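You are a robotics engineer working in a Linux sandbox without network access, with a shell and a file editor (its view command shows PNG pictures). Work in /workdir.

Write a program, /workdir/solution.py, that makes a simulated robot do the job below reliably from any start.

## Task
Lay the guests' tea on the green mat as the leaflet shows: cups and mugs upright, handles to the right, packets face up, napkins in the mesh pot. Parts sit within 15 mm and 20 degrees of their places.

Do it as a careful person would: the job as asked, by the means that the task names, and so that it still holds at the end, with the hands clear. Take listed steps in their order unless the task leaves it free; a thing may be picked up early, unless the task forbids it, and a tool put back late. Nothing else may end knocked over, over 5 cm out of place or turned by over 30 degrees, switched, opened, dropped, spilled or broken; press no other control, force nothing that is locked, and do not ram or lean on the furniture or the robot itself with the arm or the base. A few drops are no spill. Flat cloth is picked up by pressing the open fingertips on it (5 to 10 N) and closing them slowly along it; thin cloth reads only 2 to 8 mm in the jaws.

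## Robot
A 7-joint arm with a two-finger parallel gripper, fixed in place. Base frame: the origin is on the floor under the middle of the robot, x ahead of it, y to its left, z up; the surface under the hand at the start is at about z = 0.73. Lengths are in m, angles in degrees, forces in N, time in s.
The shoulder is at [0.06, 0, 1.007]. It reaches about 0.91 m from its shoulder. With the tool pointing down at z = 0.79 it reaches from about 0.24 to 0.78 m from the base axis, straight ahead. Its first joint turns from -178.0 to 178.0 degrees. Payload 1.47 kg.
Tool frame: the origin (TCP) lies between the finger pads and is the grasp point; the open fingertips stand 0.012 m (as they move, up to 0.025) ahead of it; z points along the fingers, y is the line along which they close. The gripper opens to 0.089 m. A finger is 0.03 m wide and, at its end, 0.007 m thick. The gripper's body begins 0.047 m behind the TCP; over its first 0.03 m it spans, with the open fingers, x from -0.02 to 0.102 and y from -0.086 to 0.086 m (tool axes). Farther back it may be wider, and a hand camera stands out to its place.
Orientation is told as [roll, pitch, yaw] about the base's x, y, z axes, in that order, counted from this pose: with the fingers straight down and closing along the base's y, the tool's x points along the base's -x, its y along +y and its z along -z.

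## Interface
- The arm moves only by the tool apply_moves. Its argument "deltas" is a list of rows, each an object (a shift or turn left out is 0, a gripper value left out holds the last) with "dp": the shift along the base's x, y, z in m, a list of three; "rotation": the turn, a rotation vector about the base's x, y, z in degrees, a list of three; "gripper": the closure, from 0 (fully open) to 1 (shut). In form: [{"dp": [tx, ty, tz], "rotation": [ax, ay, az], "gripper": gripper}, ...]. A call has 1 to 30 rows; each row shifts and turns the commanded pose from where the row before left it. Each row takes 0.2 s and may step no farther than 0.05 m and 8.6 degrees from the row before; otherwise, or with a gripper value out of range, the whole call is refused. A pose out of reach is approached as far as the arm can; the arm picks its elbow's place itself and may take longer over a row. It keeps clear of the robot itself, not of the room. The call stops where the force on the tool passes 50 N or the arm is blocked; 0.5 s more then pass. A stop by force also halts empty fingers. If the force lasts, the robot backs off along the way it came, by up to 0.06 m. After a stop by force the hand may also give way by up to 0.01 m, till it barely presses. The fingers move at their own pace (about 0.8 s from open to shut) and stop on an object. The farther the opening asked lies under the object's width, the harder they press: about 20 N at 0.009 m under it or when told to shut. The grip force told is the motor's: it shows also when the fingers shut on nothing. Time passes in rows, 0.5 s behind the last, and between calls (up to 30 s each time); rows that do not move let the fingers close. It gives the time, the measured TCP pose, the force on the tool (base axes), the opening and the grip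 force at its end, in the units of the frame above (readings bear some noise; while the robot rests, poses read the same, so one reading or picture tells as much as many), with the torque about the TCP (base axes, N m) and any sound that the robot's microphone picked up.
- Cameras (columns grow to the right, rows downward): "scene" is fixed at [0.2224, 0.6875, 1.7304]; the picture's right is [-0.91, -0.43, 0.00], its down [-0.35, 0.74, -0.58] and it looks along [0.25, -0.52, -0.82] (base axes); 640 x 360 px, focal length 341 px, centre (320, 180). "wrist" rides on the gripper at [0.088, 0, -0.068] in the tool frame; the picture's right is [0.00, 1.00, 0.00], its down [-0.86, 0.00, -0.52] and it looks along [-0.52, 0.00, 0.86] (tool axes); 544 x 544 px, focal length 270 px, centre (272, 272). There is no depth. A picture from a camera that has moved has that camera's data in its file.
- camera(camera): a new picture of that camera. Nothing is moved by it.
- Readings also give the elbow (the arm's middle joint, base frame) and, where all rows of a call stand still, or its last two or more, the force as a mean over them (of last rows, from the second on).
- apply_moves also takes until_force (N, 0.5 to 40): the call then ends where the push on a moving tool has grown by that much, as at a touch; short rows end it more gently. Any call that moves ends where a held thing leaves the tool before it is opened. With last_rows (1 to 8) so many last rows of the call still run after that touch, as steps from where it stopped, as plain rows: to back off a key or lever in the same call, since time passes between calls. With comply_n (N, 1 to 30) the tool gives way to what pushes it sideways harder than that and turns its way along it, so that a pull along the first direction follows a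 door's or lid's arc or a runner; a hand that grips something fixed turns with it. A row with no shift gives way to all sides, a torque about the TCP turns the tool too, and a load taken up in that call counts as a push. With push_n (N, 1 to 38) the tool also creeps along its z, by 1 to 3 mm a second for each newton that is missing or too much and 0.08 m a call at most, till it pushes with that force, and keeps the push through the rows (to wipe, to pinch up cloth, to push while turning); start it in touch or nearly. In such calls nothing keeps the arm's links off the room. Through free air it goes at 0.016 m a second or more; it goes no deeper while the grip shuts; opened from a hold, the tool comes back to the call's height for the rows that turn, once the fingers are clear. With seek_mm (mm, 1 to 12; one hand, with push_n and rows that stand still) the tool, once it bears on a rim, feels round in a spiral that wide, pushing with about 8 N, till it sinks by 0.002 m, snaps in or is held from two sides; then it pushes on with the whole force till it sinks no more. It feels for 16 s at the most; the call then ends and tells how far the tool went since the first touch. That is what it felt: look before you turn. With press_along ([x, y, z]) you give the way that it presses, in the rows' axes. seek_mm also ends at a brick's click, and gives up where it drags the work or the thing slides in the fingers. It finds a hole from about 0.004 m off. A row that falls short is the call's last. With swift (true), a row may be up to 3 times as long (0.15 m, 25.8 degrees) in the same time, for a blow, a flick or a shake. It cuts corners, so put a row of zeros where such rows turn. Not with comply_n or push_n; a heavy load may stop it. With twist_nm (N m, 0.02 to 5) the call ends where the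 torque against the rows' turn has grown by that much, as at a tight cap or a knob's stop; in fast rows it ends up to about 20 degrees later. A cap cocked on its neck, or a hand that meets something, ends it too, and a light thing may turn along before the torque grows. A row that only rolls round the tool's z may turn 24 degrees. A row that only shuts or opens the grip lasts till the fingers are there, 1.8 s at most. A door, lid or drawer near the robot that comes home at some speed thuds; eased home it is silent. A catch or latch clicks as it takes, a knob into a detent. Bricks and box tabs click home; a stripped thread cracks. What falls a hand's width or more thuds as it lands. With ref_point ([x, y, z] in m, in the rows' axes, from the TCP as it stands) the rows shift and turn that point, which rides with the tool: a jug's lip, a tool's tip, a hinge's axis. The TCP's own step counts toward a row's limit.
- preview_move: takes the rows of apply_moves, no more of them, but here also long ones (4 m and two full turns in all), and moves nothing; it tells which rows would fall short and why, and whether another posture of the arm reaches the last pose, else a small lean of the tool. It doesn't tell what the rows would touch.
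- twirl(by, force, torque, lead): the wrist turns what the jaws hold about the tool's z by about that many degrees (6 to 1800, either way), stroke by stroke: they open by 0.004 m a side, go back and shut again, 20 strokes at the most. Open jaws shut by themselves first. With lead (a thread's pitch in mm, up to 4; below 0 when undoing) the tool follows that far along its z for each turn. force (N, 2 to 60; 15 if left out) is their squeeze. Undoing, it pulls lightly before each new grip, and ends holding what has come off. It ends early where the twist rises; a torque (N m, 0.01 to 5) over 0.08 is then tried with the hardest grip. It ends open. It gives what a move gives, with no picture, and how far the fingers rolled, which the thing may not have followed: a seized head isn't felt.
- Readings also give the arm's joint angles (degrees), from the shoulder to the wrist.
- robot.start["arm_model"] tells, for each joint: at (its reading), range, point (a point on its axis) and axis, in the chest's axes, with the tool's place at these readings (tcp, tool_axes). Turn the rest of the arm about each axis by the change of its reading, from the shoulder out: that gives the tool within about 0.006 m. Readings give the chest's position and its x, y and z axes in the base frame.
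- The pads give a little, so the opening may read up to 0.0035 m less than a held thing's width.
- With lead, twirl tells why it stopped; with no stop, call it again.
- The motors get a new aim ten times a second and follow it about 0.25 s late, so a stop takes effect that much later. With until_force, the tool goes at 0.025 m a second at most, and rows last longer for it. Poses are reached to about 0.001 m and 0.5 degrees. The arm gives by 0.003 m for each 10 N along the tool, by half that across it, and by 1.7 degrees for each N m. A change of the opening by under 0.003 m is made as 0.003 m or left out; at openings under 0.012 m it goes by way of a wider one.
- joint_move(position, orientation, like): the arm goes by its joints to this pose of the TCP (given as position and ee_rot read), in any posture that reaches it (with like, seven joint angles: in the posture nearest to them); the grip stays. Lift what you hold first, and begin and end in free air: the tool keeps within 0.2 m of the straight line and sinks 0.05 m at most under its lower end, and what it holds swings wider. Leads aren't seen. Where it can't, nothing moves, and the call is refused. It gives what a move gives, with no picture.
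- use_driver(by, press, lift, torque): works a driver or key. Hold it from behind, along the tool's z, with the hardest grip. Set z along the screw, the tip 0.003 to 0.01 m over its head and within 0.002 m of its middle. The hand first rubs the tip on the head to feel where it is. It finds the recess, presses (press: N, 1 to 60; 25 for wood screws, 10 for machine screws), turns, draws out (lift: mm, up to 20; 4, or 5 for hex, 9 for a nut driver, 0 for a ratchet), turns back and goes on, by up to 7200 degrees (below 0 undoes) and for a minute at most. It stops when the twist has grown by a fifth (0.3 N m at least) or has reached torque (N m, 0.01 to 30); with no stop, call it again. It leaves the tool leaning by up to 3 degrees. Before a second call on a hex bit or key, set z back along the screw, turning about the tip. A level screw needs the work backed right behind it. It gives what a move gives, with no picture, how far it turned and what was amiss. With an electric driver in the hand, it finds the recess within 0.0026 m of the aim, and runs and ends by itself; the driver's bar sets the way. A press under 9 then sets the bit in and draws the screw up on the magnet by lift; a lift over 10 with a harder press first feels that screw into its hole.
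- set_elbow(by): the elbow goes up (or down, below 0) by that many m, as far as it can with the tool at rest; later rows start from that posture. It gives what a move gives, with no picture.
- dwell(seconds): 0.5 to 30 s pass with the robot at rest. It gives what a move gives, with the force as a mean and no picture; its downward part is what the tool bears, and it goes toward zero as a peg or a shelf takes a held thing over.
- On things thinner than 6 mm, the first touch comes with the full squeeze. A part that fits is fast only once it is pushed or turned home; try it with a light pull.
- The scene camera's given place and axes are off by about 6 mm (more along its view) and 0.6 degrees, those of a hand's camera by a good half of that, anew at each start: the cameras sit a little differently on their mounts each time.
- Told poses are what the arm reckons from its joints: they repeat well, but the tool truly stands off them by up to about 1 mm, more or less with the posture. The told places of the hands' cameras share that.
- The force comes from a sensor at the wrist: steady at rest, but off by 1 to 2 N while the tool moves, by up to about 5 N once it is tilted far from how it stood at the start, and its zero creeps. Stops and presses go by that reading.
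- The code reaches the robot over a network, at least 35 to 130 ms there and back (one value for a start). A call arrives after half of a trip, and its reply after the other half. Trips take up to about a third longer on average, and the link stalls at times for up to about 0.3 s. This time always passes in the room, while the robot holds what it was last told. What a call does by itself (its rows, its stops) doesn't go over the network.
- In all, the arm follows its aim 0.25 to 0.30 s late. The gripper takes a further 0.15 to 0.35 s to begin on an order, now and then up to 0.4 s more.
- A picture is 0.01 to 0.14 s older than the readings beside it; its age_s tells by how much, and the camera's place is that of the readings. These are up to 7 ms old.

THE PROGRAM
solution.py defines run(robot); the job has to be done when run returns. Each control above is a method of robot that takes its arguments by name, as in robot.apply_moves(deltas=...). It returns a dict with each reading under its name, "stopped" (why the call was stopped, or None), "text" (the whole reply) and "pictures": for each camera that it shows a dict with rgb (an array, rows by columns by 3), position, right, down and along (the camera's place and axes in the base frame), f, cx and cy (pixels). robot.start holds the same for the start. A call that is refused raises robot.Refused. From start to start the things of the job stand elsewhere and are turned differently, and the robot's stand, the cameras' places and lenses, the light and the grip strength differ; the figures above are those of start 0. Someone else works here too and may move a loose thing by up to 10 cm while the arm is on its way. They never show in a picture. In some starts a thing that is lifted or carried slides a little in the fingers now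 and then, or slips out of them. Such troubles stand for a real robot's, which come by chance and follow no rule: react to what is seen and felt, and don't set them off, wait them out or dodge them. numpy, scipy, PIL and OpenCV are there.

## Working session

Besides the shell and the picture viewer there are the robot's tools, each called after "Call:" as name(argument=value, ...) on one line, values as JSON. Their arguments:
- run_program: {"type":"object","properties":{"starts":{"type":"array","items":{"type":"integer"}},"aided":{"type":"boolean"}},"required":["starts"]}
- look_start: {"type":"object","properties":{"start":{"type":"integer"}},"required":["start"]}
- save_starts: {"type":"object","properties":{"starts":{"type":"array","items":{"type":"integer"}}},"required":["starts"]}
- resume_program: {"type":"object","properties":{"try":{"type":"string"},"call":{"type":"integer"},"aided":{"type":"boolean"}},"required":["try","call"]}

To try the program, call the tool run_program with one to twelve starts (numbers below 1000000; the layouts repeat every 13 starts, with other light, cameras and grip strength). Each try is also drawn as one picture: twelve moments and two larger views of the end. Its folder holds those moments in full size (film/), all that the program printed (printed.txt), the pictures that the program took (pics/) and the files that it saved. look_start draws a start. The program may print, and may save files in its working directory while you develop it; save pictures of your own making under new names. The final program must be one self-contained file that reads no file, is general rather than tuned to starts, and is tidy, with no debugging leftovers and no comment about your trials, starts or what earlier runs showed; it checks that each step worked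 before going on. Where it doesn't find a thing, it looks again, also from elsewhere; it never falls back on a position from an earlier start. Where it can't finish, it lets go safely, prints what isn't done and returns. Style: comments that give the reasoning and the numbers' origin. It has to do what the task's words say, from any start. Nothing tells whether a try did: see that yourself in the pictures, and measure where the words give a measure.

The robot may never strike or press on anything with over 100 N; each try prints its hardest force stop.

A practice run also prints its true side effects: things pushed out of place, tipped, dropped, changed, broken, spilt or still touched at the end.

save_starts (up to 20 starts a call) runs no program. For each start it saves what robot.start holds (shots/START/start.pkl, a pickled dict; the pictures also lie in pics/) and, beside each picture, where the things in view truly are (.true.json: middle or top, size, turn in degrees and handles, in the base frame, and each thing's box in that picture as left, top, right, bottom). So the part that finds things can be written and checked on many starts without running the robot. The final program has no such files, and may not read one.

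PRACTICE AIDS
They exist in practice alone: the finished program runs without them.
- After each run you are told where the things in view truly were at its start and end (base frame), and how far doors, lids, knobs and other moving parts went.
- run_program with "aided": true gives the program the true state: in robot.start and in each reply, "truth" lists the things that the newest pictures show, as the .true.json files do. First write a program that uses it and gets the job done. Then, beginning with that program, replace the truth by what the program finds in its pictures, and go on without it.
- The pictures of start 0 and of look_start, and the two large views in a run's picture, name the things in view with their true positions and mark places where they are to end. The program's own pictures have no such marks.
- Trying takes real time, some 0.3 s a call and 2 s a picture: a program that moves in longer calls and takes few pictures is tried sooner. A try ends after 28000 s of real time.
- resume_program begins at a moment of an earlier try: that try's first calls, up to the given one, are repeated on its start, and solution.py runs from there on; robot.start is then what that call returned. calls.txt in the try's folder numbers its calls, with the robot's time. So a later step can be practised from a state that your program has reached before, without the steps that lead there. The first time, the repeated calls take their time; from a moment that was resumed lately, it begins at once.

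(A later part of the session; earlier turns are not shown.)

```bash
cd /workdir && cat src/7_planning.py
```

```text
# ---------------------------------------------------------------------------- planning

HOVER = 0.08                        # from here the hand camera sees a thing between the fingertips
SIGHT = 16                          # at this tilt the clear middle of its picture looks straight down


def viewing(point, yaw, slope, distance):
    """The hand pose that shows a point from a distance, along a line that leans by slope."""
    eye = point - distance * hand_at((0, 0, 0), yaw, slope)[:3, 2]
    return hand_at(eye, yaw, slope + SIGHT) @ shift(*-CAMERA_PLACE)


class Planner:
    """Chooses views, grips and routes that the arm can reach without touching anything."""

    def __init__(self, arm, room):
        self.arm, self.room, self.kinematics = arm, room, arm.kinematics

    def strain(self, hands, width, but=None, grips=None):
        """A cost for each hand pose, infinite where it is out of reach or something is in the way.

        With grips, the way in is checked too.
        """
        joints, hit = self.kinematics.solve(hands)
        if grips:
            hovering, near = self.kinematics.refine(grips.backed(hands, HOVER), joints, 8)
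            hit &= near & (hovering[:, 3] > 27) & (hovering[:, 5] > 16)
        costs = np.full(len(hands), np.inf)
        if not hit.any():
            return costs
        hands, joints = hands[hit], joints[hit]
        fingers = carried(hands, np.vstack([finger_balls(width), knuckle_balls(width)]))
        bulk = np.hstack([carried(hands, BODY_BALLS), self.kinematics.wrist_balls(joints)])
        floor, clutter = self.room.headroom(bulk)
        tight, wide = np.full(len(hands), np.inf), floor
        backs = [grips.backed(hands, distance) for distance in (0.025, 0.05, HOVER)] if grips else []
        # The hand comes straight down at the end of its way, and the leaflet leans over the table beside it.
        backs += [shift(z=rise) @ (backs or [hands])[-1] for rise in (0.025, 0.05, 0.075, 0.1)]
        for back in [hands] + backs:
            back = np.pad((back - hands)[:, None, :3, 3], ((0, 0), (0, 0), (0, 1)))
            tight = np.minimum(tight, self.room.gap(fingers + back, but))
            wide = np.minimum(wide, self.room.gap(bulk + back, but))
        # The map of clutter is rough, so it only counts against a pose and does not rule it out.
        cost = (1.5 * ramp(tight, 0.008, 0) + 1.5 * ramp(wide, 0.03, 0.004) + 2 * ramp(clutter, 0.006, -0.006)
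                + 2 * ramp(self.room.headroom(fingers)[1], 0.001, -0.008)
                + 0.5 * ramp(np.abs(joints[:, 6]), 90, 170) + 0.5 * ramp(np.abs(joints[:, 4]), 45, 115)
                + ramp(joints[:, 3], 45, 27) + ramp(joints[:, 3], 160, 175) + ramp(joints[:, 5], 28, 20))
        costs[hit] = np.where((tight > 0) & (wide > 0.004), cost, np.inf)
        return costs

    def views(self, point, distance, but=None, avoid=()):
        """Hand poses that show the point from about that far, best first; avoid lists used camera places."""
        options = np.array(list(itertools.product(range(-180, 180, 20), (0, -12, 12, 25, 40), (0, 0.06, 0.13))))
        hands = np.array([viewing(point, yaw_of(self.arm.aim) + spin, slope, distance + extra)
                          for spin, slope, extra in options])
        costs = np.abs(options) @ (1 / 200, 1 / 25, 1 / 0.08) + self.strain(hands, OPEN)
        eyes = apply(hands, [CAMERA_PLACE])[:, 0]
        for used in avoid:
            costs += 3 * ramp(norm(eyes - used), 0.12, 0.04)
        # The sight line is checked from the point's side, for a ring round it.
        for spot in point + circle(0.04, 0, 6):
            costs += 0.6 * self.room.hidden(spot, eyes, self.room.solids(but))
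        return [hands[index] for index in cheapest(costs, 8)]

    def picks(self, part, grips):
        """The cost of each grip on the part as it lies; those like one that failed cost more."""
        costs = grips.costs + self.strain(part.pose @ grips.hands, grips.opening, part, grips)
        for turns in grips.turns:
            swept = apply(part.pose @ turns, part.shape.balls[:, :3])
            room = np.minimum(self.room.lookup(self.room.uncluttered, swept).min(axis=1),
                              self.room.gap(carried(part.pose @ turns, part.shape.balls), part))
            costs += 3 * ramp(room, 0.003, -0.006)
        for failed in part.tried:
            costs += [1.5 * ramp(unlikeness(hand, failed), 0.03, 0) for hand in grips.hands]
        return costs

    def transfer(self, part, grips, targets, extra=0.0):
        """The best grip (a tool pose in the part's frame) and target (that frame at the end), or None."""
        picks = self.picks(part, grips)
        best = cheapest(picks, max(8, 600 // len(targets)))
        if not best:
            return None
        places = (targets[:, None] @ grips.hands[best]).reshape(-1, 4, 4)
        costs = self.strain(places, grips.release, part, grips).reshape(len(targets), -1)
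        spin = np.abs(wrap(yaw_of(places).reshape(costs.shape) - yaw_of(part.pose @ grips.hands[best])))
        costs += picks[best] + np.reshape(extra, (-1, 1)) + spin / 400
        for _ in range(8):
            index = costs.argmin()
            if np.isinf(costs.flat[index]):
                break
            hand, target = grips.hands[best[index % len(best)]], targets[index // len(best)]
            pick = part.pose @ hand
            start = pick, self.kinematics.solve(pick[None])[0][0]
            if self.route(target @ hand, (part, grips, hand), start) is not None:
                return hand, target
            costs[:, index % len(best)] += 0.5
            costs[index // len(best)] += 0.5
            costs.flat[index] = np.inf
        return None

    def pull(self, part):
        """A hand pose (in its frame) that presses on the part and the way to draw it nearer, or None."""
        room, presses = self.room, part.shape.presses
        hands = part.pose @ presses.hands
        costs = self.picks(part, presses)
        spot = part.pose[:3, 3]
        # It may not be drawn over anything, nor over the mat's edge.
        space = self.space(room.solids(part))
        inward = bearing(self.kinematics.shoulder - spot)
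        plans = []
        for off, length in itertools.product(range(-75, 76, 15), (0.04, 0.07, 0.1, 0.14)):
            way = length * turn(Z, inward + off)[:3, 0]
            steps = np.linspace(0, 1, 6)[1:, None] * way
            margins = room.lookup(space, apply(part.pose, part.shape.balls[:, :3]) + steps[:, None]).min(axis=1)
            sides = room.off_mat(spot + steps) < 0
            if margins[-1] > 0.01 and margins.min() > 0.002 and sides.all() == sides.any():
                gain = norm((spot - self.kinematics.shoulder)[:2]) - norm((spot + way - self.kinematics.shoulder)[:2])
                plans.append((ramp(margins[-1], 0.05, 0.01) - gain / 0.04, steps))
        best = cheapest(costs, 40)
        options = []
        for cost, steps in plans if best else []:
            along = np.array([shift(*step) @ hands[index] for index in best for step in steps])
            totals = cost + costs[best] + self.strain(along, 0, part, presses).reshape(len(best), -1).max(axis=1)
            options += [(totals[index], presses.hands[best[index]], steps[-1]) for index in cheapest(totals, 1)]
        return min(options, key=lambda option: option[0])[1:] if options else None

    def space(self, solids):
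        """For each cell of the table, how far it is to the solids, to clutter or to the edge."""
        return np.min([self.room.free] + [solid.distance(self.room.cells + 0.012 * Z) for solid in solids], axis=0)

    def free_poses(self, part, outline, yaws, for_long, shun=()):
        """Level poses for a part with room round its outline and far from shun, and their costs.

        For a long stay it keeps off the places that are filled before its turn comes.
        """
        room = self.room
        solids = room.solids(part)
        if for_long:
            solids += [solid.moved(other.place) for other in room.parts[:room.parts.index(part) + 1]
                       for solid in other.shapes[0].solids]
        space = self.space(solids)
        points = room.cells[::8, ::8][space[::8, ::8] > 0.025]
        points[:, 2] = room.surface(points)
        yaws = bearing(room.mat[:, 0]) + np.array(yaws)
        poses = upright_poses(np.repeat(points, len(yaws), axis=0), np.tile(yaws, len(points)))
        outlines = apply(poses, outline)
        margins, off_mat = room.lookup(space, outlines).min(axis=1), room.off_mat(outlines)
        level = (off_mat.min(axis=1) > 0) | (off_mat.max(axis=1) < 0.005)
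        # The arm is at its most nimble 0.36 to 0.58 m from its axis.
        out = norm((poses[:, :3, 3] - self.kinematics.shoulder)[:, :2])
        costs = (norm(poses[:, :3, 3] - part.pose[:3, 3]) / 0.6 + 2 * ramp(margins, 0.045, 0.01)
                 + 0.5 * ramp(out, 0.36, 0.24) + 6 * ramp(out, 0.58, 0.9)
                 + sum(4 * ramp(norm((poses - pose)[:, :2, 3]), 0.35, 0.05) for pose in shun))
        best = cheapest(np.where(level & (margins > 0.01) & (out < 0.7), costs, np.inf), 600)
        return poses[best], costs[best]

    def prospects(self, part, poses):
        """For each of the poses, the cost of taking the part from there with a grip that suits its place."""
        if not part.last_move() or not len(poses):
            return 0.0
        grips, targets = part.last_move()
        places = (targets[:2, None] @ grips.hands).reshape(-1, 4, 4)
        fits = grips.costs + self.strain(places, grips.release, part, grips).reshape(-1, len(grips.hands)).min(axis=0)
        costs = [fits[index] - fits.min() + self.strain(poses @ grips.hands[index], grips.opening, part, grips)
                 for index in cheapest(fits, 5)]
        return np.min(costs + [np.full(len(poses), 4.0)], axis=0)

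    def stations(self, part):
        """Free poses where the part can be tipped, with their costs."""
        grips, quarter, tipped = part.shape.tipping
        outline = circle(0.06 if tipped in SPOON else 0.048, 0, 12)
        poses, costs = self.free_poses(part, outline, range(0, 360, 30), False)
        # If a cup got away, it could roll 6 cm before its handle stopped it.
        costs += 2 * ramp(self.room.lookup(self.room.inland, poses[:, :3, 3]), 0.12, 0.07)
        leaning = grips.hands[0], quarter @ grips.hands[0]
        for hand in (*leaning, *blend(*leaning)[3::4]):
            costs = costs + self.strain(poses @ hand, grips.opening, part, grips) / 2
            best = cheapest(costs, len(costs))
            poses, costs = poses[best], costs[best]
        return poses[:30], costs[:30]

    def route(self, goal, held=None, start=None):
        """Poses that lead to the goal, or with a load to right above it. None if there is no way.

        held is (part, grips, hand pose in its frame); start is (pose, joints), or else the arm's own.
        """
        ahead = start is not None
        start = start or (self.arm.aim, self.kinematics.unwound(self.arm.joints))
        end = goal, self.kinematics.solve(goal[None])[0][0]
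        plans = [([start, end], False, 2.0)]
        if held:
            # A load should stay level, and be tipped only over the free spot where it is to land.
            plans.insert(0, ([start, end], True, 1.3))
            level = turn(Z, yaw_of(goal) - yaw_of(start[0])) @ start[0]
            level[:3, 3] = goal[:3, 3]
            joints, hit = self.kinematics.solve(level[None])
            if hit[0] and angle_between(level, goal) > 45:
                plans.insert(0, ([start, (level, joints[0]), end], True, 1.0))
        best, least = None, np.inf
        for stops, level, weight in plans:
            legs = [self.arc(*stops[k:k + 2], level) for k in range(len(stops) - 1)]
            line, guess = (np.concatenate([[first], *column]) for first, column in zip(start, zip(*legs)))
            cost, path = Course(self, held, line, guess, ahead).best()
            if weight * cost < least:
                best, least = path, weight * cost
                if ahead:
                    break
        return best

    def arc(self, start, end, level):
        """The poses and joints on the way that turns the joints evenly.

        With level, the lean and the distance from the shoulder change evenly instead.
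        """
        change = end[1] - start[1]
        # The hand turns the way round that keeps the last joint within its range.
        spin = change[0] - change[6]
        spin += wrap(yaw_of(end[0]) - yaw_of(start[0]) - spin)
        poses = blend(start[0], end[0], spin, int(np.abs(change).sum() / 12) + 1)
        parts = np.arange(1, len(poses) + 1)[:, None] / len(poses)
        joints = start[1] + parts * change
        if level:
            centre = self.kinematics.shoulder[:2]
            radii = np.linspace(norm(start[0][:2, 3] - centre), norm(end[0][:2, 3] - centre), len(poses) + 1)
            poses[:, :2, 3] = centre + radii[1:, None] * unit(poses[:, :2, 3] - centre)
        else:
            heights = poses[:-1, 2, 3].copy()
            poses[:-1] = self.kinematics.forward(joints)[0][:-1]
            poses[:-1, 2, 3] = heights
        return poses, joints


class Course:
    """The best way along a line of hand poses, which may be left sideways and upward.

    A load is kept low and over the table, so that it comes to no harm if it slips.
    """

    SPARE = 0.02
    SIDEWAYS = np.linspace(-0.21, 0.21, 29)
    RISES = 0, 0.008, 0.018, 0.03, 0.045, 0.06, 0.08, 0.105, 0.135, 0.17, 0.21, 0.26, 0.32

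    def __init__(self, planner, held, line, joints, ahead):
        self.room, self.kinematics, self.line, self.joints = planner.room, planner.kinematics, line, joints
        # A plan made ahead keeps a reserve, so that it still passes when the time comes.
        self.reserve = int(ahead)
        self.part, width = (held[0], held[1].width) if held else (None, planner.arm.width)
        self.fingers = np.vstack([finger_balls(width), knuckle_balls(width)])
        if held:
            self.load = carried(inverse(held[2])[None], self.part.shape.balls)[0]
            # It must not drag even if it slides down till the pads just hold its top.
            hold = apply(line[0], self.load[:, :3])[:, 2].max() - apply(line[0], self.fingers[:, :3])[:, 2].min()
            self.sag = np.clip(hold + 0.006 - self.SPARE, held[1].droop, 0.025)

    def groups(self, poses):
        """The balls of the fingers, of the gripper's body and, last, of the load."""
        groups = [carried(poses, self.fingers), carried(poses, BODY_BALLS)]
        return groups + [carried(shift(z=-self.sag) @ poses, self.load)] if self.part else groups

    def risks(self, poses):
        """The cost of a metre's way at each pose, with the load's height counted apart."""
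        groups = self.groups(poses)
        spare = np.min([(self.room.gap(balls, self.part, self.SPARE), *self.room.headroom(balls)) for balls in groups],
                       axis=(0, 1))
        risks = np.where(spare > 0.003 + 0.003 * self.reserve, 25 * ramp(spare, self.SPARE - 0.001, 0.003) ** 2, np.inf)
        if not self.part:
            return risks, 1.0
        drop = groups[-1][..., 2].min(axis=1) + self.sag - self.room.table
        inland = self.room.lookup(self.room.inland, groups[-1][..., :3].mean(axis=1))
        return risks, 1 + (drop / 0.04) ** 2 + 15 * ramp(inland, 0.10, 0.03)

    def followed(self, poses, guess, margin):
        """The joints for the poses, which of them the arm can take with a margin (degrees), and the wrist's room."""
        joints, hit = self.kinematics.refine(poses, guess, 8)
        # The elbow and the wrist stay bent, as far as they are at the start.
        least = np.minimum(np.add((25, 13), margin + 2 * self.reserve), self.joints[0, [3, 5]] - 2)
        hit &= (joints[:, [3, 5]] > least).all(axis=1)
        return joints, hit, self.room.gap(self.kinematics.wrist_balls(joints), self.part, 0.03)

    def lattice(self):
        """For each pose of the line and each step sideways: the pose at its best height, the joints and the cost."""
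        chord = (self.line[-1] - self.line[0])[:3, 3] * (1, 1, 0)
        outward = (self.line[0, :3, 3] - self.kinematics.shoulder) * (1, 1, 0)
        side = unit(np.cross(chord, Z) if norm(chord) > 0.03 else outward)
        lows = self.line.copy()
        floor = self.room.mat[2, 3] + self.SPARE
        lift = floor - np.hstack([balls[..., 2] - balls[..., 3] for balls in self.groups(lows)]).min(axis=1)
        lows[:, 2, 3] += lift if self.part else np.maximum(lift, 0)
        lows = (np.array([shift(*step * side) for step in self.SIDEWAYS]) @ lows[:, None]).reshape(-1, 4, 4)
        poses, joints = lows.copy(), np.repeat(self.joints, len(self.SIDEWAYS), axis=0)
        costs, open_ones = np.full(len(lows), np.inf), np.arange(len(lows))
        for rise in self.RISES:
            raised = shift(z=rise) @ lows[open_ones]
            risks, plain = self.risks(raised)
            plain = plain + rise / 0.1 + np.zeros(len(raised))
            totals, tracks = risks + plain, joints[open_ones]
            better = totals < costs[open_ones]
            if better.any():
                tracks[better], hit, room = self.followed(raised[better], tracks[better], 1)
                # The wrist needs more room than the hand, since the arm picks its elbow's place itself.
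                totals[better] += np.where(hit & (room > 0.002), 25 * ramp(room, 0.03, 0.004) ** 2
                                           + 4 * ramp(tracks[better, 5], 26, 14), np.inf)
                better = totals < costs[open_ones]
                chosen = open_ones[better]
                poses[chosen], joints[chosen], costs[chosen] = raised[better], tracks[better], totals[better]
            open_ones = open_ones[costs[open_ones] > plain + 0.5]
            if not len(open_ones):
                break
        return poses, joints, costs

    def best(self):
        """The cost and the poses of the best way that passes a closer check, or (inf, None)."""
        poses, joints, costs = self.lattice()
        index = np.arange(len(poses)).reshape(len(self.line), -1)
        links = [(index[:-1], index[1:]), (index[:, :-1], index[:, 1:]),
                 (index[:-1, :-1], index[1:, 1:]), (index[:-1, 1:], index[1:, :-1])]
        here, there = (np.concatenate([link[end].ravel() for link in links]) for end in (0, 1))
        # A step that only turns the hand takes as long as one of 15 mm.
        lengths = np.maximum(norm((poses[here] - poses[there])[:, :3, 3]), 0.015)
        lengths[np.abs(joints[here] - joints[there]).max(axis=1) > 24 - 4 * self.reserve] = np.inf
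        first, last = index[[0, -1], len(self.SIDEWAYS) // 2]
        for _ in range(4):
            graph = sparse.csr_matrix((lengths * (costs[here] + costs[there]), (here, there)), (len(poses),) * 2)
            totals, onward = sparse.csgraph.dijkstra(graph, False, last, return_predecessors=True)
            if np.isinf(totals[first]):
                break
            nodes = [first]
            while nodes[-1] != last:
                nodes.append(onward[nodes[-1]])
            path, faults = self.walk(poses[nodes], joints[nodes])
            if not faults.any():
                return totals[first], path
            costs[np.array(nodes)[faults]] += 50
        return np.inf, None

    def walk(self, poses, joints):
        """The rows from the line's start through the poses to its end, and the poses near which they do not pass."""
        # It rises before it comes to what is in the way, and sinks only behind it.
        poses[:, 2, 3] = ndimage.maximum_filter1d(poses[:, 2, 3], 3) if self.part else np.maximum(
            poses[:, 2, 3], ndimage.maximum_filter1d(poses[:, 2, 3] - 0.015, 3))
        stops, guesses = [self.line[0], *poses, self.line[-1]], [self.joints[0], *joints, self.joints[-1]]
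        legs = [blend(*stops[k:k + 2], step=0.03) for k in range(len(stops) - 1)]
        guess = np.vstack([np.linspace(*guesses[k:k + 2], len(leg) + 1)[1:] for k, leg in enumerate(legs)])
        path, leg_of = np.vstack(legs), np.repeat(np.arange(len(legs)), [len(leg) for leg in legs])
        _, passes, room = self.followed(path, guess, 0)
        passes &= room > min(0.012, room[0] - 0.004, room[-1] - 0.004)
        # Straight up from the start and down to the end there is no less room than at these.
        across = (leg_of > 0) & (leg_of < len(legs) - 1)
        passes[across] &= np.isfinite(self.risks(path[across])[0])
        faults = np.isin(np.arange(len(poses)), np.r_[leg_of[~passes], leg_of[~passes] - 1])
        return path[leg_of < len(legs) - 1] if self.part else path, faults
```

```bash
cd /workdir && cat src/5_things.py
```

```text
# ---------------------------------------------------------------------------- the things

TILTS, FAR_TILTS = (0, -15, 15, -30, 30), (-45, -30, -15, 15, 30, 45, 55)


class Grips:
    """Ways to take a thing: (tool pose in its frame, cost).

    width is what the jaws read on it. They come in wider by play, and let go wider by slack.
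    The hand comes from above, or along the fingers if slanted. With feel, the fingertips first
    touch the surface. A lifted thing hangs lower by droop. A third item in an option is how the
    thing turns as the jaws close.
    """

    def __init__(self, options, width, play, slack=0.006, slanted=False, feel=False, droop=0.0):
        self.hands, self.costs, *self.turns = (np.array(column) for column in zip(*options))
        self.width, self.opening, self.release = width, min(width + play, OPEN), width + slack
        self.slanted, self.feel, self.droop = slanted, feel, droop

    def backed(self, hands, distance):
        """The hand poses drawn back by a distance."""
        return hands @ shift(z=-distance) if self.slanted else shift(z=distance) @ hands

    def holds(self, width):
        return abs(width - self.width) < min(0.007, 0.65 * self.width)


class Shape:
    """A thing as it rests one way up, in a frame on the surface under its middle.

    The spare grips only serve to get it to a better spot, and so do presses, with which it is
    drawn along. It looks the same after a turn by period. Where it has to be tipped, tipping
    holds the grips for that, the quarter turn as a change of frame, and the shape that it then
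    has; rolling holds the like for a turn about its own axis. A find counts if its score is over
    trust; right ones reach about 0.9.
    """

    def __init__(self, name, solids, round_marks, marks, grips, spare_grips=None, presses=None, period=360, trust=0.62):
        self.name, self.solids, self.round_marks, self.marks = name, solids, round_marks, marks
        self.grips, self.spare_grips, self.presses = grips, spare_grips, presses
        self.period, self.trust, self.tipping, self.rolling = period, trust, None, None
        self.balls = np.vstack([skin(solid) for solid in solids])
        self.height = self.balls[:, 2].max()


def skin(solid):
    """Balls of no size round a solid's foot, waist and top."""
    rim = circle(solid.half[0], 0, 14) if len(solid.half) == 2 else np.vstack(
        [rectangle(*solid.half[:2]), polygon(rectangle(*solid.half[:2]), 0.02)[0]])
    points = apply(solid.pose, np.vstack([rim + level * solid.half[-1] * Z for level in (-1, 0, 1)]))
    return np.column_stack([points, np.zeros(len(points))])


def block(half_x, half_y, height, x=0.0, z=0.0):
    return Solid(shift(x, 0, z + height / 2), half_x, half_y, height / 2)


def drum(radius, height):
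    return Solid(shift(z=height / 2), radius, height / 2)


def spots(xs, ys, z):
    return np.array(list(itertools.product(xs, ys, [z])))


def fingertips_at(x, z, yaw, tilt, width):
    """The hand whose fingertips (30 mm wide) are over x, with their lower corner at z."""
    middle = x, 0, z + 0.015 * abs(np.sin(np.radians(tilt)))
    return hand_at(middle, yaw, tilt) @ shift(z=-finger_reach(width))


def across(xs, tilts, z, width, corner=0.0):
    """Grips across a long thing; those near its middle and upright are the safest.

    Leaning fingertips bite a thin thing with their lower corner, which is that far from their middle.
    """
    return [(shift(x) @ turn(Z, yaw) @ fingertips_at(corner * np.sign(tilt), z, 0, tilt, width),
             abs(x) / 0.06 + abs(tilt) / 30) for x in xs for yaw in (0, 180) for tilt in tilts]


def askew(xs, skews, tilts, z, width, corner=0.0):
    """Grips for a long thing that is hard to get at: leaning far, or askew, so that it turns in the jaws."""
    turns = [(x, skew, shift(x) @ turn(Z, skew) @ shift(-x)) for x in xs for skew in skews]
    return [(turned @ hand, cost + abs(skew) / 30, turned) for x, skew, turned in turns
            for hand, cost in across((x,), tilts, z, width, corner)]


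def over_end(leans):
    """The yaws and tilts of a hand that leans toward +x, over the end of a thing that is to come up."""
    return [(yaw, side * lean) for lean in leans for yaw, side in ((0, -1), (180, 1))]


def pressing(x, z):
    """Poses in which the shut fingers' lowest point is at (x, 0, z), to draw a flat thing along."""
    options = []
    for yaw, tilt, spin in itertools.product(range(0, 360, 8), (20, 32, 40, 48), (0, -35, 35, -70, 70)):
        hand = hand_at((0, 0, 0), yaw, tilt) @ turn(Z, spin)
        balls = carried(hand[None], finger_balls(0))[0]
        bottoms = balls[:, :3] - balls[:, 3:] * Z
        lowest = bottoms[bottoms[:, 2] < bottoms[:, 2].min() + 0.0005].mean(axis=0)
        options.append((shift(x, 0, z) @ shift(*-lowest) @ hand, tilt / 60 + abs(spin) / 150))
    return Grips(options, 0, 0)


def packet(name, paper, picture):
    """118 x 58 x 22 mm, with x toward the top of its print, where a dark bowl is shown."""
    angles = np.linspace(np.pi / 2, 3 * np.pi / 2, 7)
    bowl = np.column_stack([0.0258 + 0.019 * np.cos(angles), 0.016 * np.sin(angles) - 0.0033, np.full(7, 0.02)])
    return Shape(name + " packet", [block(0.059, 0.029, 0.013), block(0.048, 0.021, 0.022)],
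                 [patch(circle(0.017, 0.02, 12), paper)],
                 [patch(spots((0.013, 0.020), (-0.009, -0.003, 0.003), 0.02), picture),
                  edge(polygon(bowl, 0.006), -0.5 * LIGHT),
                  patch(spots((-0.052, -0.035, 0.0, 0.047, 0.054), (-0.02, -0.004, 0.012), 0.016), paper),
                  edge(polygon(rectangle(0.0585, 0.0285, 0.012), 0.012), 0.3 * LIGHT, 0.0025)],
                 Grips(across((0, -0.015, 0.015, -0.038, 0.038), TILTS, 0.003, 0.058), 0.0575, 0.011, 0.005),
                 Grips(askew((0, -0.02, 0.02), (0, -15, 15, -28, 28), FAR_TILTS, 0.003, 0.058), 0.0575, 0.031))


def bowl_outline(inset, count):
    return circle(1, 0, count) * (0.0155 - inset, 0.0112 - inset, 0) + (0.039, 0, 0.005)


def rim_light(shot, pose):
    """How much lighter the edge of a spoon's bowl is than 3 mm farther in.

    From close by that is over 0 for its hollow and under -0.1 for its back.
    """
    _, pose = polish(SPOON[0], shot, pose)
    rings = np.array([bowl_outline(inset, 24) for inset in np.arange(-2, 14) * 0.0005])
    light, _, yellow = np.moveaxis(shot.sample(apply(pose, rings)), -1, 0)
    # Going inward in steps of 0.5 mm, the edge is where the brass begins.
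    profiles = np.take_along_axis(light, (yellow[:10] > 0.55).argmax(axis=0) + np.arange(7)[:, None], axis=0)
    return np.median(np.nan_to_num(profiles[:3].max(axis=0) - profiles[-1]))


def spoon():
    """108 mm long, with x toward the bowl; the handle is 6 to 9 mm wide. Face up, and face down."""
    handle = spots(np.linspace(-0.05, 0.018, 9), (0,), 0.004)
    ends = np.array([(-0.054, 0, 0.004), (0.0545, 0, 0.005)])
    middle = np.tile(0.004 * Z, (8, 1))
    grips = across((0.004, -0.008, -0.02, -0.032, -0.042), TILTS, 0.0, 0.008, 0.009)
    # A corner of the fingertips is too small to turn it far.
    spare_grips = (askew((0.01, -0.012, -0.034), (-15, 15, -30, 30, -45, 45), (0, -15, 15), 0.0, 0.008, 0.009)
                 + askew((0.01, -0.012, -0.034), (0, -15, 15), (-30, 30, -45, 45), 0.0, 0.008, 0.009))
    face_up, face_down = (
        Shape("spoon", [block(0.039, 0.0045, 0.006, x=-0.015), block(0.016, 0.011, 0.007, x=0.039)],
              [patch(middle[:1], BRASS), contrast([middle], [circle(0.011, 0.004, 8)], 0.25 * YELLOW)],
              [patch(handle, BRASS), patch(spots((0.032, 0.039, 0.046), (-0.006, 0, 0.006), 0.004), BRASS),
               ridge((handle, np.tile(X, (9, 1))), 0.35 * YELLOW, 0.006),
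               edge(polygon(bowl_outline(0, 12), 0.006), 0.3 * YELLOW),
               edge((ends, np.array([-Y, Y])), 0.25 * YELLOW, 0.003)],
              Grips(grips, 0.0075, 0.014, 0.007, feel=True),
              Grips(spare_grips, 0.0075, 0.04, feel=True),
              pressing(0.039, 0.002)) for _ in range(2))
    # Stood on its bowl 20 degrees past upright, it comes down on its other side when it is let go.
    raising = [(fingertips_at(-0.033, 0, 0, tilt, 0.008), abs(tilt - 52) / 30) for tilt in (52, 45, 58)]
    face_down.tipping = (Grips(raising, 0.0075, 0.014, 0.004, feel=True),
                         shift(0.054) @ turn(Z, 180) @ turn(Y, 110) @ shift(-0.054, 0, -0.003), face_up)
    return face_up, face_down


def saucer():
    """Too wide for the jaws, so it is pinched at its rim with the hand leaning 45 degrees outward."""
    pinches = [(turn(Z, yaw) @ hand_at((0.0455, 0, 0.0125), 90 * side, 0, 45 * side)
                @ shift(z=-finger_reach(0.005)), 0) for yaw in range(0, 360, 15) for side in (-1, 1)]
    return Shape("saucer", [drum(0.053, 0.019)],
                 [patch(circle(0.041, 0.014, 12), WHITE), ridge(ring(0.049, 0.017), -0.12 * YELLOW, 0.004),
                  edge(ring(0.047, 0.016), 0.35 * LIGHT)], [],
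                 Grips(pinches, 0.005, 0.011, 0.011, slanted=True, droop=0.012), period=15)


def pot():
    """Black mesh with a silver rim, gripped just under that rim, where it is stiff."""
    grips = [(hand_at((0, 0, 0.073), yaw, tilt), abs(tilt) / 30)
             for yaw in range(0, 360, 15) for tilt in (0, -15, 15, 30, 45)]
    # Where there is no room for the open jaws, they pinch its wall, 20 mm deep and centred at half that depth.
    # With its curve across the flat pads, the wall reads 8 mm.
    pinches = [(turn(Z, yaw) @ shift(y=0.032 * side)
                @ fingertips_at(0.01 * np.tan(np.radians(tilt)), 0.068, 0, tilt, 0.008), tilt / 30)
               for yaw in range(0, 360, 15) for side in (-1, 1) for tilt in (0, 20, 35, 45)]
    upright = Shape("pot", [drum(0.036, 0.088)],
                    [patch(circle(0.0348, 0.087, 12), WHITE), ridge(ring(0.0348, 0.087), 0.5 * LIGHT, 0.004),
                     patch(np.vstack([circle(0.02, 0.04, 6), circle(0.02, 0.01, 6)]), BLACK)], [],
                    Grips(grips, 0.0705, 0.0185, 0.014), Grips(pinches, 0.008, 0.015, 0.011), period=15)

    # Fallen on its side it has its rim toward +x. The TCP stays 8 mm short of its axis.
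    def gripping(x, options):
        hands = [hand_at((x, 0, 0.036), yaw, tilt) @ shift(z=-0.008) for yaw, tilt in options]
        return Grips([(hand, abs(tilt) / 60) for hand, (_, tilt) in zip(hands, options)], 0.0705, 0.0185, 0.014)

    laid = shift(z=0.036) @ turn(Y, 90) @ shift(z=-0.044)
    flanks, rim = spots(np.linspace(-0.04, 0.035, 8), (-0.0355, 0.0355), 0.036), arch(0.0355, 0.043, 0.036)
    fallen = Shape("pot", [drum(0.036, 0.088).moved(laid)], [patch(circle(0.024, 0.062, 12), MESH)],
                   [ridge(rim, 0.3 * LIGHT, 0.004), patch(rim[0], SHADED_WHITE),
                    patch(np.vstack([arch(0.035, x, 0.036)[0] for x in (-0.04, -0.02, 0.02)]), MESH),
                    edge((flanks, -np.sign(flanks[:, 1:2]) * X), -0.25 * LIGHT, 0.003),
                    border(arch(0.035, -0.044, 0.036), 0.003)],
                   gripping(0.02, list(itertools.product((0, 180), (0, -20, 20)))), trust=0.82)
    fallen.tipping = gripping(0.027, over_end((35, 45, 55, 25))), inverse(laid), upright
    return [upright, fallen]


def napkins():
    """A bundle of 116 x 52 x 18 mm with a 21 mm green band: standing, and lying along x."""
    # A saucer seen behind the empty pot's rim can score 0.89 as their top; the true top scores 1.
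    standing = Shape("napkins", [block(0.009, 0.026, 0.116)], [patch(circle(0.004, 0.116, 4), WHITE)],
                     [patch(spots((-0.004, 0.004), (-0.02, -0.01, 0, 0.01, 0.02), 0.116), WHITE),
                      edge(polygon(rectangle(0.009, 0.026, 0.116), 0.008), 0.3 * LIGHT)],
                     Grips(across((0,), (0, -20, 20), 0.092, 0.052), 0.051, 0.024), period=180, trust=0.92)
    band = spots((-0.0103, 0.0103), np.linspace(-0.02, 0.02, 5), 0.018)
    lying = Shape("napkins", [block(0.058, 0.026, 0.018)],
                  [patch(circle(0.005, 0.018, 4), GREEN), patch(circle(0.022, 0.018, 12), WHITE)],
                  [edge((band, np.sign(band[:, :1]) * Y), -0.5 * LIGHT),
                   patch(spots((-0.05, -0.025, 0.025, 0.05), (-0.019, 0, 0.019), 0.018), WHITE),
                   edge(polygon(rectangle(0.058, 0.026, 0.018), 0.012), 0.4 * LIGHT)],
                  Grips(across((0, -0.02, 0.02), TILTS, 0.002, 0.052), 0.051, 0.02),
                  Grips(askew((0, -0.025, 0.025), (0, -18, 18, -35, 35), FAR_TILTS, 0.002, 0.052), 0.051, 0.038),
                  pressing(0, 0.018), period=180)
    # The hand leans over the end that comes up, so near it that the fingers stay above the pot's rim.
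    leaning = [(fingertips_at(0.040, 0.0015, yaw, tilt, 0.052), abs(abs(tilt) - 45) / 30)
               for yaw, tilt in over_end((25, 35, 45, 55))]
    lying.tipping = Grips(leaning, 0.051, 0.02, 0.008), shift(z=0.058) @ turn(Y, -90) @ shift(z=-0.009), standing
    return [standing, lying]


def vessel(name, height, foot, belly, waist, handle):
    """A cup or mug: upright, upside down, and fallen on its side.

    Its wall has a radius of 29 mm and foot is that of its base. The rest are depths under the rim:
    belly where the wall begins to narrow, waist where it is gripped, and handle that part's
    centre line as (radius, depth).
    """
    radius, width, band = 0.029, 0.057, 0.14 * height
    handle = np.array([(out, 0, depth) for out, depth in handle])
    body = drum(radius, height)
    loop = Solid(shift(*(handle.min(axis=0) + handle.max(axis=0)) / 2), 0.013, 0.004, np.ptp(handle[:, 2]) / 2 + 0.004)

    def shape(frame, solids, round_marks, marks, grips):
        # White on white is easily imagined, so these shapes have to fit more closely than the others.
        return Shape(name, [solid.moved(frame) for solid in solids], round_marks, marks, grips, trust=0.84)

    def handle_marks(points):
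        # Its width of 8 mm tells it from the lines that are printed on the mat.
        points = points + 0.002 * Z
        return [ridge((points, np.tile(X, (len(points), 1))), 0.1 * LIGHT, 0.007, (-0.0018, 0.0018)),
                patch(np.vstack([points - 0.002 * Y, points + 0.002 * Y]), WHITE)]

    def round_grip(x, z, yaw, tilt):
        # With the TCP 13 mm short of the middle, the rim and the handle clear the gripper's body.
        return hand_at((x, 0, z), yaw, tilt) @ shift(z=-0.013)

    def from_above(z):
        return Grips([(round_grip(0, z, yaw + off, tilt), abs(off) / 50 + abs(tilt) / 30)
                      for yaw in (0, 180) for off in (0, -20, 20, -40, 40) for tilt in (0, -15, 15)],
                     width, 0.018, 0.009)

    def tipping(x, z):
        # From 30 degrees one way to 60 the other, neither the camera nor the wrist meets the table.
        return Grips([(round_grip(x, z, 0, -30), 0)], width, 0.018, 0.007)

    half = len(handle) // 2
    base = [patch(circle(0.012, height, 6), WHITE), edge(ring(foot, height), 0.08 * LIGHT - 0.025 * YELLOW),
            even(circle(foot - 0.004, height, 16), circle(foot / 2 - 0.002, height, 16)), border(ring(radius, belly))]
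    upturned = shape(np.eye(4), [body, loop], base, handle_marks(handle[half:]), from_above(waist))

    righted = shift(z=height) @ turn(X, 180)
    rim = [patch(circle(0.027, height, 12), WHITE), ridge(ring(0.027, height), 0.15 * LIGHT, 0.004),
           patch(circle(0.018, height, 8), SHADED_WHITE)]
    upright = shape(righted, [body, loop], rim, handle_marks(apply(righted, handle[:half])), from_above(height - waist))

    # Between its two quarter turns it lies with the handle up, and is not let out of the jaws.
    laid = shift(z=radius) @ turn(Y, -90) @ shift(z=-waist)
    lying = shape(laid, [body, loop], [], [], None)
    upturned.tipping = tipping(0, waist), laid, lying
    lying.tipping = tipping(0, radius), righted @ inverse(laid), upright

    # Left to itself it mostly rolls till the handle meets the table, so it is gripped 6 mm higher.
    # The frame is under the blue band, which is easy to find.
    def arc(across, depth):
        return arch(across, band - depth, radius)

    def level(x, span, options):
        return Grips([(round_grip(x, radius + 0.001, yaw, tilt), 0) for yaw, tilt in options], span, 0.018)

    rolled = shift(band - waist) @ laid
    flanks = spots(band - np.linspace(0.002, belly - 0.002, 8), (-radius, radius), radius)
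    side = [patch(arc(radius, band)[0], BAND_BLUE), ridge(arc(radius, band), -0.3 * YELLOW, 0.0065),
            patch(np.vstack([arc(0.024, depth)[0] for depth in (waist, height - 0.008)]), SHADED_WHITE),
            border((flanks, np.tile(X, (16, 1)))), border(arc(foot, height))]
    fallen = shape(rolled, [body, loop.moved(turn(Z, 118)), loop.moved(turn(Z, -118))],
                   [trace(circle(0.01, 0.057, 12), BAND_BLUE), trace(circle(0.012, 0.057, 6), WHITE)], side,
                   level(band - height / 2, height, ((90, 0), (-90, 0))))
    fallen.spare_grips = level(band - waist, width, ((0, 0), (180, 0)))
    fallen.tipping = tipping(band - waist, radius + 0.006), righted @ inverse(rolled), upright
    # A handle that stays 35 to 100 degrees from the top is in a finger's way, but the two ends are free.
    fallen.rolling = (level(band - height / 2, height, ((90, -30), (-90, 30))),
                      shift(z=radius) @ turn(X, 60) @ shift(z=-radius))
    return [upright, upturned, fallen]


# Each thing's shapes, the one that it is to end in first. Sizes are measured in close pictures.
PACKETS = {
    "orange": [packet("orange", ((-0.9, 0.13, 0.21), (0.2, 0.27, 0.40)), ((-1.8, -0.9, -0.16), (-0.7, -0.25, 0.05)))],
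    "purple": [packet("purple", ((-0.8, -0.02, -0.16), (0.3, 0.08, -0.06)), ((-1.6, 0.1, -0.8), (-0.4, 0.45, -0.25)))],
    "blue": [packet("blue", ((-0.8, -0.22, -0.08), (0.2, -0.08, 0.01)), ((-1.9, -0.45, -0.55), (-0.8, -0.1, -0.2)))]}
(*SPOON, FACE_DOWN), SAUCER, POT, NAPKINS = spoon(), [saucer()], pot(), napkins()
MUG = vessel("mug", 0.072, 0.0285, 0.071, 0.036,
             [(0.034, 0.010), (0.040, 0.010), (0.046, 0.012), (0.052, 0.018), (0.054, 0.026),
              (0.052, 0.038), (0.047, 0.047), (0.041, 0.052), (0.035, 0.055)])
CUP = vessel("cup", 0.055, 0.018, 0.030, 0.024,
             [(0.034, 0.008), (0.039, 0.008), (0.044, 0.010), (0.048, 0.014), (0.049, 0.019),
              (0.048, 0.026), (0.044, 0.032), (0.039, 0.036), (0.034, 0.039)])
NESTED = {CUP[0], SAUCER[0]}, {NAPKINS[0], POT[0]}


def leaflet():
    """A board of 420 x 305 mm that leans back by 30 degrees, in a frame under its front edge."""
    board = shift(z=0.006) @ turn(Y, -60)
    front = apply(board, spots((0,), np.linspace(-0.2, 0.2, 21), 0))
    sides = [(apply(board, spots(np.linspace(0.005, 0.1, 10), (0.21 * side,), 0)), np.tile(-side * X, (10, 1)))
             for side in (-1, 1)]
    solids = [Solid(board @ shift(0.15, 0, -0.003), 0.1525, 0.21, 0.004), block(0.0965, 0.21, 0.008, x=0.0965),
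              Solid(shift(0.193) @ turn(Y, -99) @ shift(0.134), 0.134, 0.21, 0.004)]
    round_edge = circle(0.008, 0.006, 8)
    paper_on_wood = Mark([round_edge, round_edge * (-1, -1, 1)],
                         lambda colours: likeness(colours[:, 0], WHITE) * likeness(colours[:, 1], WOOD))
    return Shape("leaflet", solids, [paper_on_wood],
                 [edge((front, np.tile(-Y, (21, 1))), 0.4 * LIGHT, 0.003)]
                 + [edge(side, 0.25 * LIGHT, 0.003) for side in sides], None, trust=0.55)


def printed_mat():
    """The mat's border line; its long and its short sides each tell of a shift across them."""
    points, tangents = polygon(rectangle(*MAT_BORDER), 0.015)
    sides = [ridge((points[which], tangents[which]), 0.2 * LIGHT, 0.003) for which in (tangents.T[:2] != 0)]
    return Shape("mat", [block(*MAT_HALF, 0.001, z=-MAT_THICKNESS)], [], sides, None)


LEAFLET, MAT = leaflet(), printed_mat()


# The task allows 15 mm and 20 degrees; our own measure may be off by 3 mm and 4 degrees.
GOOD, PASSABLE = (0.006, 8), (0.012, 16)


class Part:
    """One thing of the job, with its place, and the part that it is to stand on or in."""

    def __init__(self, shapes, place, base=None):
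        self.shapes, self.place, self.base = shapes, place, base
        self.name, self.shape, self.pose = shapes[0].name, None, None
        self.lost = True            # it has to be searched for
        self.tried = []             # grips that failed, in its frame
        self.parked = []            # poses from which it had to be put somewhere else

    def solids(self):
        return [solid.moved(self.pose) for solid in self.shape.solids]

    def target(self):
        """Its place; in a saucer or the pot that is the middle of these, 5 mm up."""
        if self.base is None or not self.base.laid():
            return self.place
        return shift(*(self.base.pose[:3, 3] + 0.005 * Z - self.place[:3, 3])) @ self.place

    def last_move(self):
        """The grips and the targets that bring it to its place, or None if it has to be turned over first."""
        final = self.shapes[0]
        targets = np.array([self.target() @ turn(Z, yaw) for yaw in range(0, 360, final.period)])
        if self.shape is final:
            return final.grips, targets
        grips, quarter, _ = self.shape.tipping
        return (grips, targets @ quarter) if self.shapes is NAPKINS else None

    def within(self, distance, angle):
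        if self.lost or self.shape is not self.shapes[0]:
            return False
        scale = 360 / self.shape.period
        turned = abs(wrap(scale * (bearing(self.pose[:, 0]) - bearing(self.place[:, 0])))) / scale
        return (turned < angle and apart(self.pose, self.target()) < distance
                and apart(self.pose, self.place) < PASSABLE[0])

    def laid(self):
        return self.within(*PASSABLE) and (self.base is None or self.base.laid())


def setting(mat):
    """The parts in the order of the leaflet's steps."""
    def at(place, yaw=0):
        return mat @ shift(*place) @ turn(Z, yaw)

    # Of two alike, the place farther from where they wait comes first, so none is carried over its twin.
    saucers = [Part(SAUCER, at(place)) for place in SAUCER_PLACES]
    pot = Part(POT, at(POT_PLACE))
    return ([Part(PACKETS[colour], at(place)) for colour, place in FIELDS.items()]
            + [Part(MUG, at(place, -90)) for place in MUG_PLACES[::-1]] + saucers
            + [Part(CUP, saucer.place @ turn(Z, -90), saucer) for saucer in saucers[::-1]]
            + [Part(SPOON, at(place)) for place in SPOON_PLACES[::-1]] + [pot, Part(NAPKINS, pot.place, pot)])
```

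```bash
cd /workdir && cat src/4_finding.py src/6_room.py
```

```text
# ---------------------------------------------------------------------------- finding things

# Colours as ranges (low, high), from pictures of the things in light and in shade.
WHITE = (-1.15, -0.06, -0.05), (0.6, 0.07, 0.10)
SHADED_WHITE = (-3.0, -0.08, -0.08), (0.6, 0.09, 0.16)
BLACK = (-4.0, -0.15, -0.15), (-1.5, 0.30, 0.22)
MESH = (-4.0, -0.15, -0.15), (-1.3, 0.18, 0.18)
WOOD = (-1.9, 0.27, 0.12), (-0.9, 0.40, 0.33)
BRASS = (-1.6, 0.05, 0.58), (0.0, 0.36, 1.5)
GREEN = (-1.6, -0.52, 0.10), (-0.7, -0.28, 0.27)
BAND_BLUE = (-2.3, -0.70, -1.0), (-0.4, 0.02, -0.14)


def likeness(colours, wanted):
    """1 within the wanted range, falling to 0 a little outside."""
    excess = np.maximum(np.float32(wanted[0]) - colours, colours - np.float32(wanted[1]))
    return np.clip(1 - (excess / np.float32((0.25, 0.05, 0.05))).max(axis=-1), 0, 1)


class Mark:
    """Something to be seen on a thing: n groups of k probes (k, n, 3) in its frame, and a test of their colours."""

    def __init__(self, probes, test):
        self.probes, self.test = np.array(probes, float), test

    def score(self, shot, poses):
        """How well the mark shows, from 0 to 1, with the thing at each of the poses."""
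        points = apply(poses, self.probes.reshape(-1, 3))
        answers = self.test(shot.sample(points).reshape(len(poses), *self.probes.shape))
        # A third of it may be out of sight for free.
        return np.nansum(answers, axis=1) / np.maximum(np.isfinite(answers).sum(axis=1), 0.67 * self.probes.shape[1])


def patch(points, colour):
    """Points of a given colour."""
    return Mark([points], lambda colours: likeness(colours[:, 0], colour))


def trace(points, colour):
    """Points of which at least one has a given colour."""
    return Mark(points[:, None], lambda colours: likeness(colours, colour).max(axis=1))


def contrast(inner, outer, step):
    """All the inner probes stand out from all the outer ones; step is a clear difference in colour."""
    weights = np.float32(step / (step @ step))

    def test(colours):
        values = colours @ weights
        return np.tanh(np.maximum(values[:, :len(inner)].min(axis=1) - values[:, len(inner):].max(axis=1), 0))

    return Mark([*inner, *outer], test)


def even(points, others):
    """Pairs of points that are equally light, as on one flat face."""
    return Mark([points, others], lambda colours: 1 - ramp(np.abs((colours[:, 0] - colours[:, 1]) @ LIGHT), 0.05, 0.15))


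def edge(line, step, gap=0.0018):
    """An outline, running anticlockwise, whose inside stands out from its outside."""
    points, outward = line[0], unit(np.cross(line[1], Z))
    return contrast([points - gap * outward], [points + gap * outward], step)


def border(line, gap=0.0018):
    """An outline across which the colour changes either way, and more than it does along it."""
    points, along, outward = line[0], gap * line[1], gap * unit(np.cross(line[1], Z))

    def test(colours):
        over, beside = (norm((colours[:, k] - colours[:, k + 1]) * np.float32((1, 2, 2))) for k in (0, 2))
        return np.tanh(np.maximum(over - beside, 0) / 0.05)

    return Mark([points - outward, points + outward, points - along - outward, points + along - outward], test)


def ridge(line, step, gap, inner=(0,)):
    """A line that stands out from what lies on both sides of it, at each of the inner offsets."""
    points, across = line[0], unit(np.cross(line[1], Z))
    return contrast([points + off * across for off in inner], [points - gap * across, points + gap * across], step)


def ring(radius, z, count=24):
    points = circle(radius, z, count)
    return points, unit(np.cross(Z, points))


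def arch(radius, x, z):
    """A line over the top of a cylinder that lies along x with its axis at z."""
    angles = np.radians(np.linspace(-55, 55, 9))
    return np.column_stack([np.full(9, x), radius * np.sin(angles), z + radius * np.cos(angles)]), np.tile(Y, (9, 1))


def upright_poses(points, yaws):
    poses = np.tile(np.eye(4), (len(points), 1, 1))
    poses[:, :3, :3] = Rotation.from_rotvec(np.outer(yaws, Z), degrees=True).as_matrix()
    poses[:, :3, 3] = points
    return poses


def rate(marks, shot, poses):
    """The geometric mean of the marks' scores, so that none may be missing."""
    return np.exp(np.mean([np.log(mark.score(shot, poses) + 0.01) for mark in marks], axis=0))


def polish(shape, shot, pose, marks=None):
    """Climbs from a pose to the one near it that fits the marks best. Returns its score and that pose."""
    steps = np.array(list(itertools.product((0, -1, 1), (0, -1, 1), (0, -1, 1) if shape.marks else (0,))))
    for size in (2, 1, 0.5, 0.25):
        for _ in range(6):
            poses = pose @ upright_poses(0.001 * size * steps * (1, 1, 0), 1.5 * size * steps[:, 2])
            scores = rate(marks or shape.round_marks + shape.marks, shot, poses)
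            pose = poses[scores.argmax()]
            if scores.argmax() == 0:
                break
    return scores.max(), pose


def search(shape, shot, points, yaws=range(0, 360, 6)):
    """Tries the shape at the points (3 mm apart) and turns. Gives a list of (score, pose).

    Marks that look alike from all sides thin out the points before the turns are tried.
    """
    def sift(poses, scores, marks):
        for mark in marks:
            if len(poses):
                answers = mark.score(shot, poses)
                poses, scores = poses[answers > 0.15], (scores * answers)[answers > 0.15]
        best = np.argsort(-scores)[:1500]
        return poses[best], scores[best]

    poses, scores = sift(upright_poses(points, np.zeros(len(points))), np.ones(len(points)), shape.round_marks)
    if shape.marks:
        turns = np.array([turn(Z, yaw) for yaw in yaws])
        poses, _ = sift((poses[:, None] @ turns).reshape(-1, 4, 4), np.repeat(scores, len(turns)), shape.marks)
    found = []
    while len(poses) and len(found) < 6:
        found.append(polish(shape, shot, poses[0]))
        poses = poses[norm(poses[:, :3, 3] - poses[0, :3, 3]) > 0.02]
    return found

# ---------------------------------------------------------------------------- the room

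class Room:
    """What is known of the table: the mat, the parts, fixed obstacles and where it is bare."""

    STEP = 0.003

    def __init__(self, mat):
        self.mat, self.parts = mat, setting(mat)
        self.table = mat[2, 3] - MAT_THICKNESS
        # The robot's own foot and column.
        self.fixtures = [Solid(shift(0.06, 0, 0.9), 0.085, 0.2), Solid(shift(0.03, 0, 0.4), 0.15, 0.15, 0.35)]
        self.axes = mat[:3, :2]
        self.cells = grid(mat @ shift(0.1, 0.1, -MAT_THICKNESS), 0.5, 0.8, self.STEP)
        self.on_mat = self.off_mat(self.cells) < 0.008
        self.votes = np.zeros(self.on_mat.shape)
        self._measure()

    def off_mat(self, points):
        """How far points lie outside the mat's edge, below zero inside."""
        return (np.abs(apply(inverse(self.mat), points)[..., :2]) - MAT_HALF).max(axis=-1)

    def move_mat(self, mat):
        """Takes note that the mat has been shifted, with all that lies on it."""
        change = mat @ inverse(self.mat)
        for part in self.parts:
            part.place = change @ part.place
            if part.pose is not None and self.off_mat(part.pose[:3, 3]) < 0:
                part.pose = change @ part.pose
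        self.mat = mat
        self.on_mat = self.off_mat(self.cells) < 0.008
        self._measure()

    def surface(self, points):
        return self.table + MAT_THICKNESS * (self.off_mat(points) < 0)

    def solids(self, but=None):
        known = [part for part in self.parts if part.pose is not None and part is not but]
        return self.fixtures + [solid for part in known for solid in part.solids()]

    def found(self):
        return [part for part in self.parts if not part.lost]

    def in_the_way(self, part):
        """A part, not laid yet, that lies on the part's place or too near it for the fingers, or None."""
        final, target = part.shapes[0], part.target()
        for other in self.found():
            if other is part or other.laid() or part.laid():
                continue
            gaps = [solid.distance(apply(target, final.balls[:, :3])).min() for solid in other.solids()]
            gaps += [solid.moved(target).distance(apply(other.pose, other.shape.balls[:, :3])).min()
                     for solid in final.solids]
            if min(gaps) < 0.018:
                return other
        return None

    def movable(self, part):
        """The other parts that can be taken away without harm to it or to one that they bear."""
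        bearers = [other.base for other in self.parts if other is part or other.laid()]
        return [other for other in self.found() if other is not part and other not in bearers]

    def clashes(self, part, shape, pose):
        """The other parts that are known to be where this one would be."""
        def covers(shape, pose, other):
            # A spoon that lies raised is seen up to 15 mm off, differently from each side.
            inside = min(solid.moved(pose).distance(other[:3, 3] + 0.005 * Z) for solid in shape.solids) < 0.003
            return inside or apart(pose, other) < 0.018

        others = [other for other in self.found() if other is not part and {shape, other.shape} not in NESTED]
        return [other for other in others if covers(shape, pose, other.pose) or covers(other.shape, other.pose, pose)]

    def hidden(self, eye, points, solids):
        return np.any([solid.hides(eye, points) for solid in solids], axis=0)

    def note(self, shot):
        """Marks the table bare or not, wherever the picture shows it from steeply above."""
        colours, eye = shot.sample(self.cells), shot.pose[:3, 3]
        seen = np.isfinite(colours[..., 0]) & (unit(eye - self.cells)[..., 2] > 0.72)
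        covered = np.zeros_like(seen)
        covered[seen] = self.hidden(eye, self.cells[seen], self.solids())
        covered = ndimage.binary_dilation(covered, iterations=3)
        seen[seen] = ~self.hidden(eye, self.cells[seen], self.fixtures)
        wood = likeness(ndimage.median_filter(np.nan_to_num(colours), (3, 3, 1)), WOOD) > 0.5
        # Glare can hide wood in one picture, so a vote against it counts less.
        votes = np.where(self.on_mat | wood, 1.0, -0.6) * (seen & ~covered)
        # Under a part, the table is guessed to be as it is next to it.
        votes += 0.5 * ndimage.gaussian_filter(votes, 6) * (seen & covered)
        self.votes = np.clip(self.votes + votes, -1.5, 1.5)
        self._measure()

    def _measure(self):
        # Specks of under 15 mm are glare or shade. Brown patches of under 100 cm2 may lie beyond the table.
        bare = ndimage.binary_closing(self.on_mat | (self.votes > 0), np.ones((5, 5)))
        regions, _ = ndimage.label(ndimage.binary_opening(bare, np.ones((7, 7))))
        top = (regions > 0) & (np.bincount(regions.ravel())[regions] * self.STEP ** 2 > 0.01)
        hull = cv2.convexHull(np.argwhere(top)[:, ::-1].astype(np.int32))
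        self.top = cv2.fillConvexPoly(np.zeros(top.shape, np.uint8), hull, 1) > 0
        self.inland = self.STEP * ndimage.distance_transform_edt(self.top)
        bare &= self.top
        self.free = self.STEP * ndimage.distance_transform_edt(bare)
        clutter = self.top & ~bare
        self.uncluttered = self.STEP * (ndimage.distance_transform_edt(~clutter)
                                        - ndimage.distance_transform_edt(clutter))

    def lookup(self, field, points):
        index = (points - self.cells[0, 0]) @ self.axes / self.STEP
        return ndimage.map_coordinates(field, np.moveaxis(index, -1, 0), order=1, mode="nearest")

    def add_wall(self):
        """The wall stands on the table's far edge: the nearest line behind the mat with no table beyond."""
        points = self.cells[self.top]
        lines = [self.mat @ turn(Z, yaw) for yaw in range(-30, 31)]
        depths = [apply(inverse(line), points)[:, 0].max() for line in lines]
        best = np.argmin(depths / np.cos(np.radians(range(-30, 31))))
        self.fixtures.append(Solid(lines[best] @ shift(depths[best] + 0.1), 0.1, 1.5, 1.5))

    def gap(self, balls, but=None, most=0.05):
        """The least distance from each row of balls to the solids, as far as it is under most."""
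        centres, radii = balls[..., :3], balls[..., 3]
        middles = centres.mean(axis=1)
        spans = (norm(centres - middles[:, None]) + radii).max(axis=1)
        gaps = np.full(len(balls), most)
        for solid in self.solids(but):
            near = solid.distance(middles) - spans < gaps
            if near.any():
                gaps[near] = np.minimum(gaps[near], (solid.distance(centres[near]) - radii[near]).min(axis=1))
        return gaps

    def headroom(self, balls):
        """The same for the table top, and for what else lies on it, taken as 18 mm high like the tray."""
        centres, radii = balls[..., :3], balls[..., 3]
        over = centres[..., 2] - self.surface(centres) - radii
        beside = self.lookup(self.uncluttered, centres) - radii
        return over.min(axis=1), np.maximum(over - 0.018, beside).min(axis=1)
```

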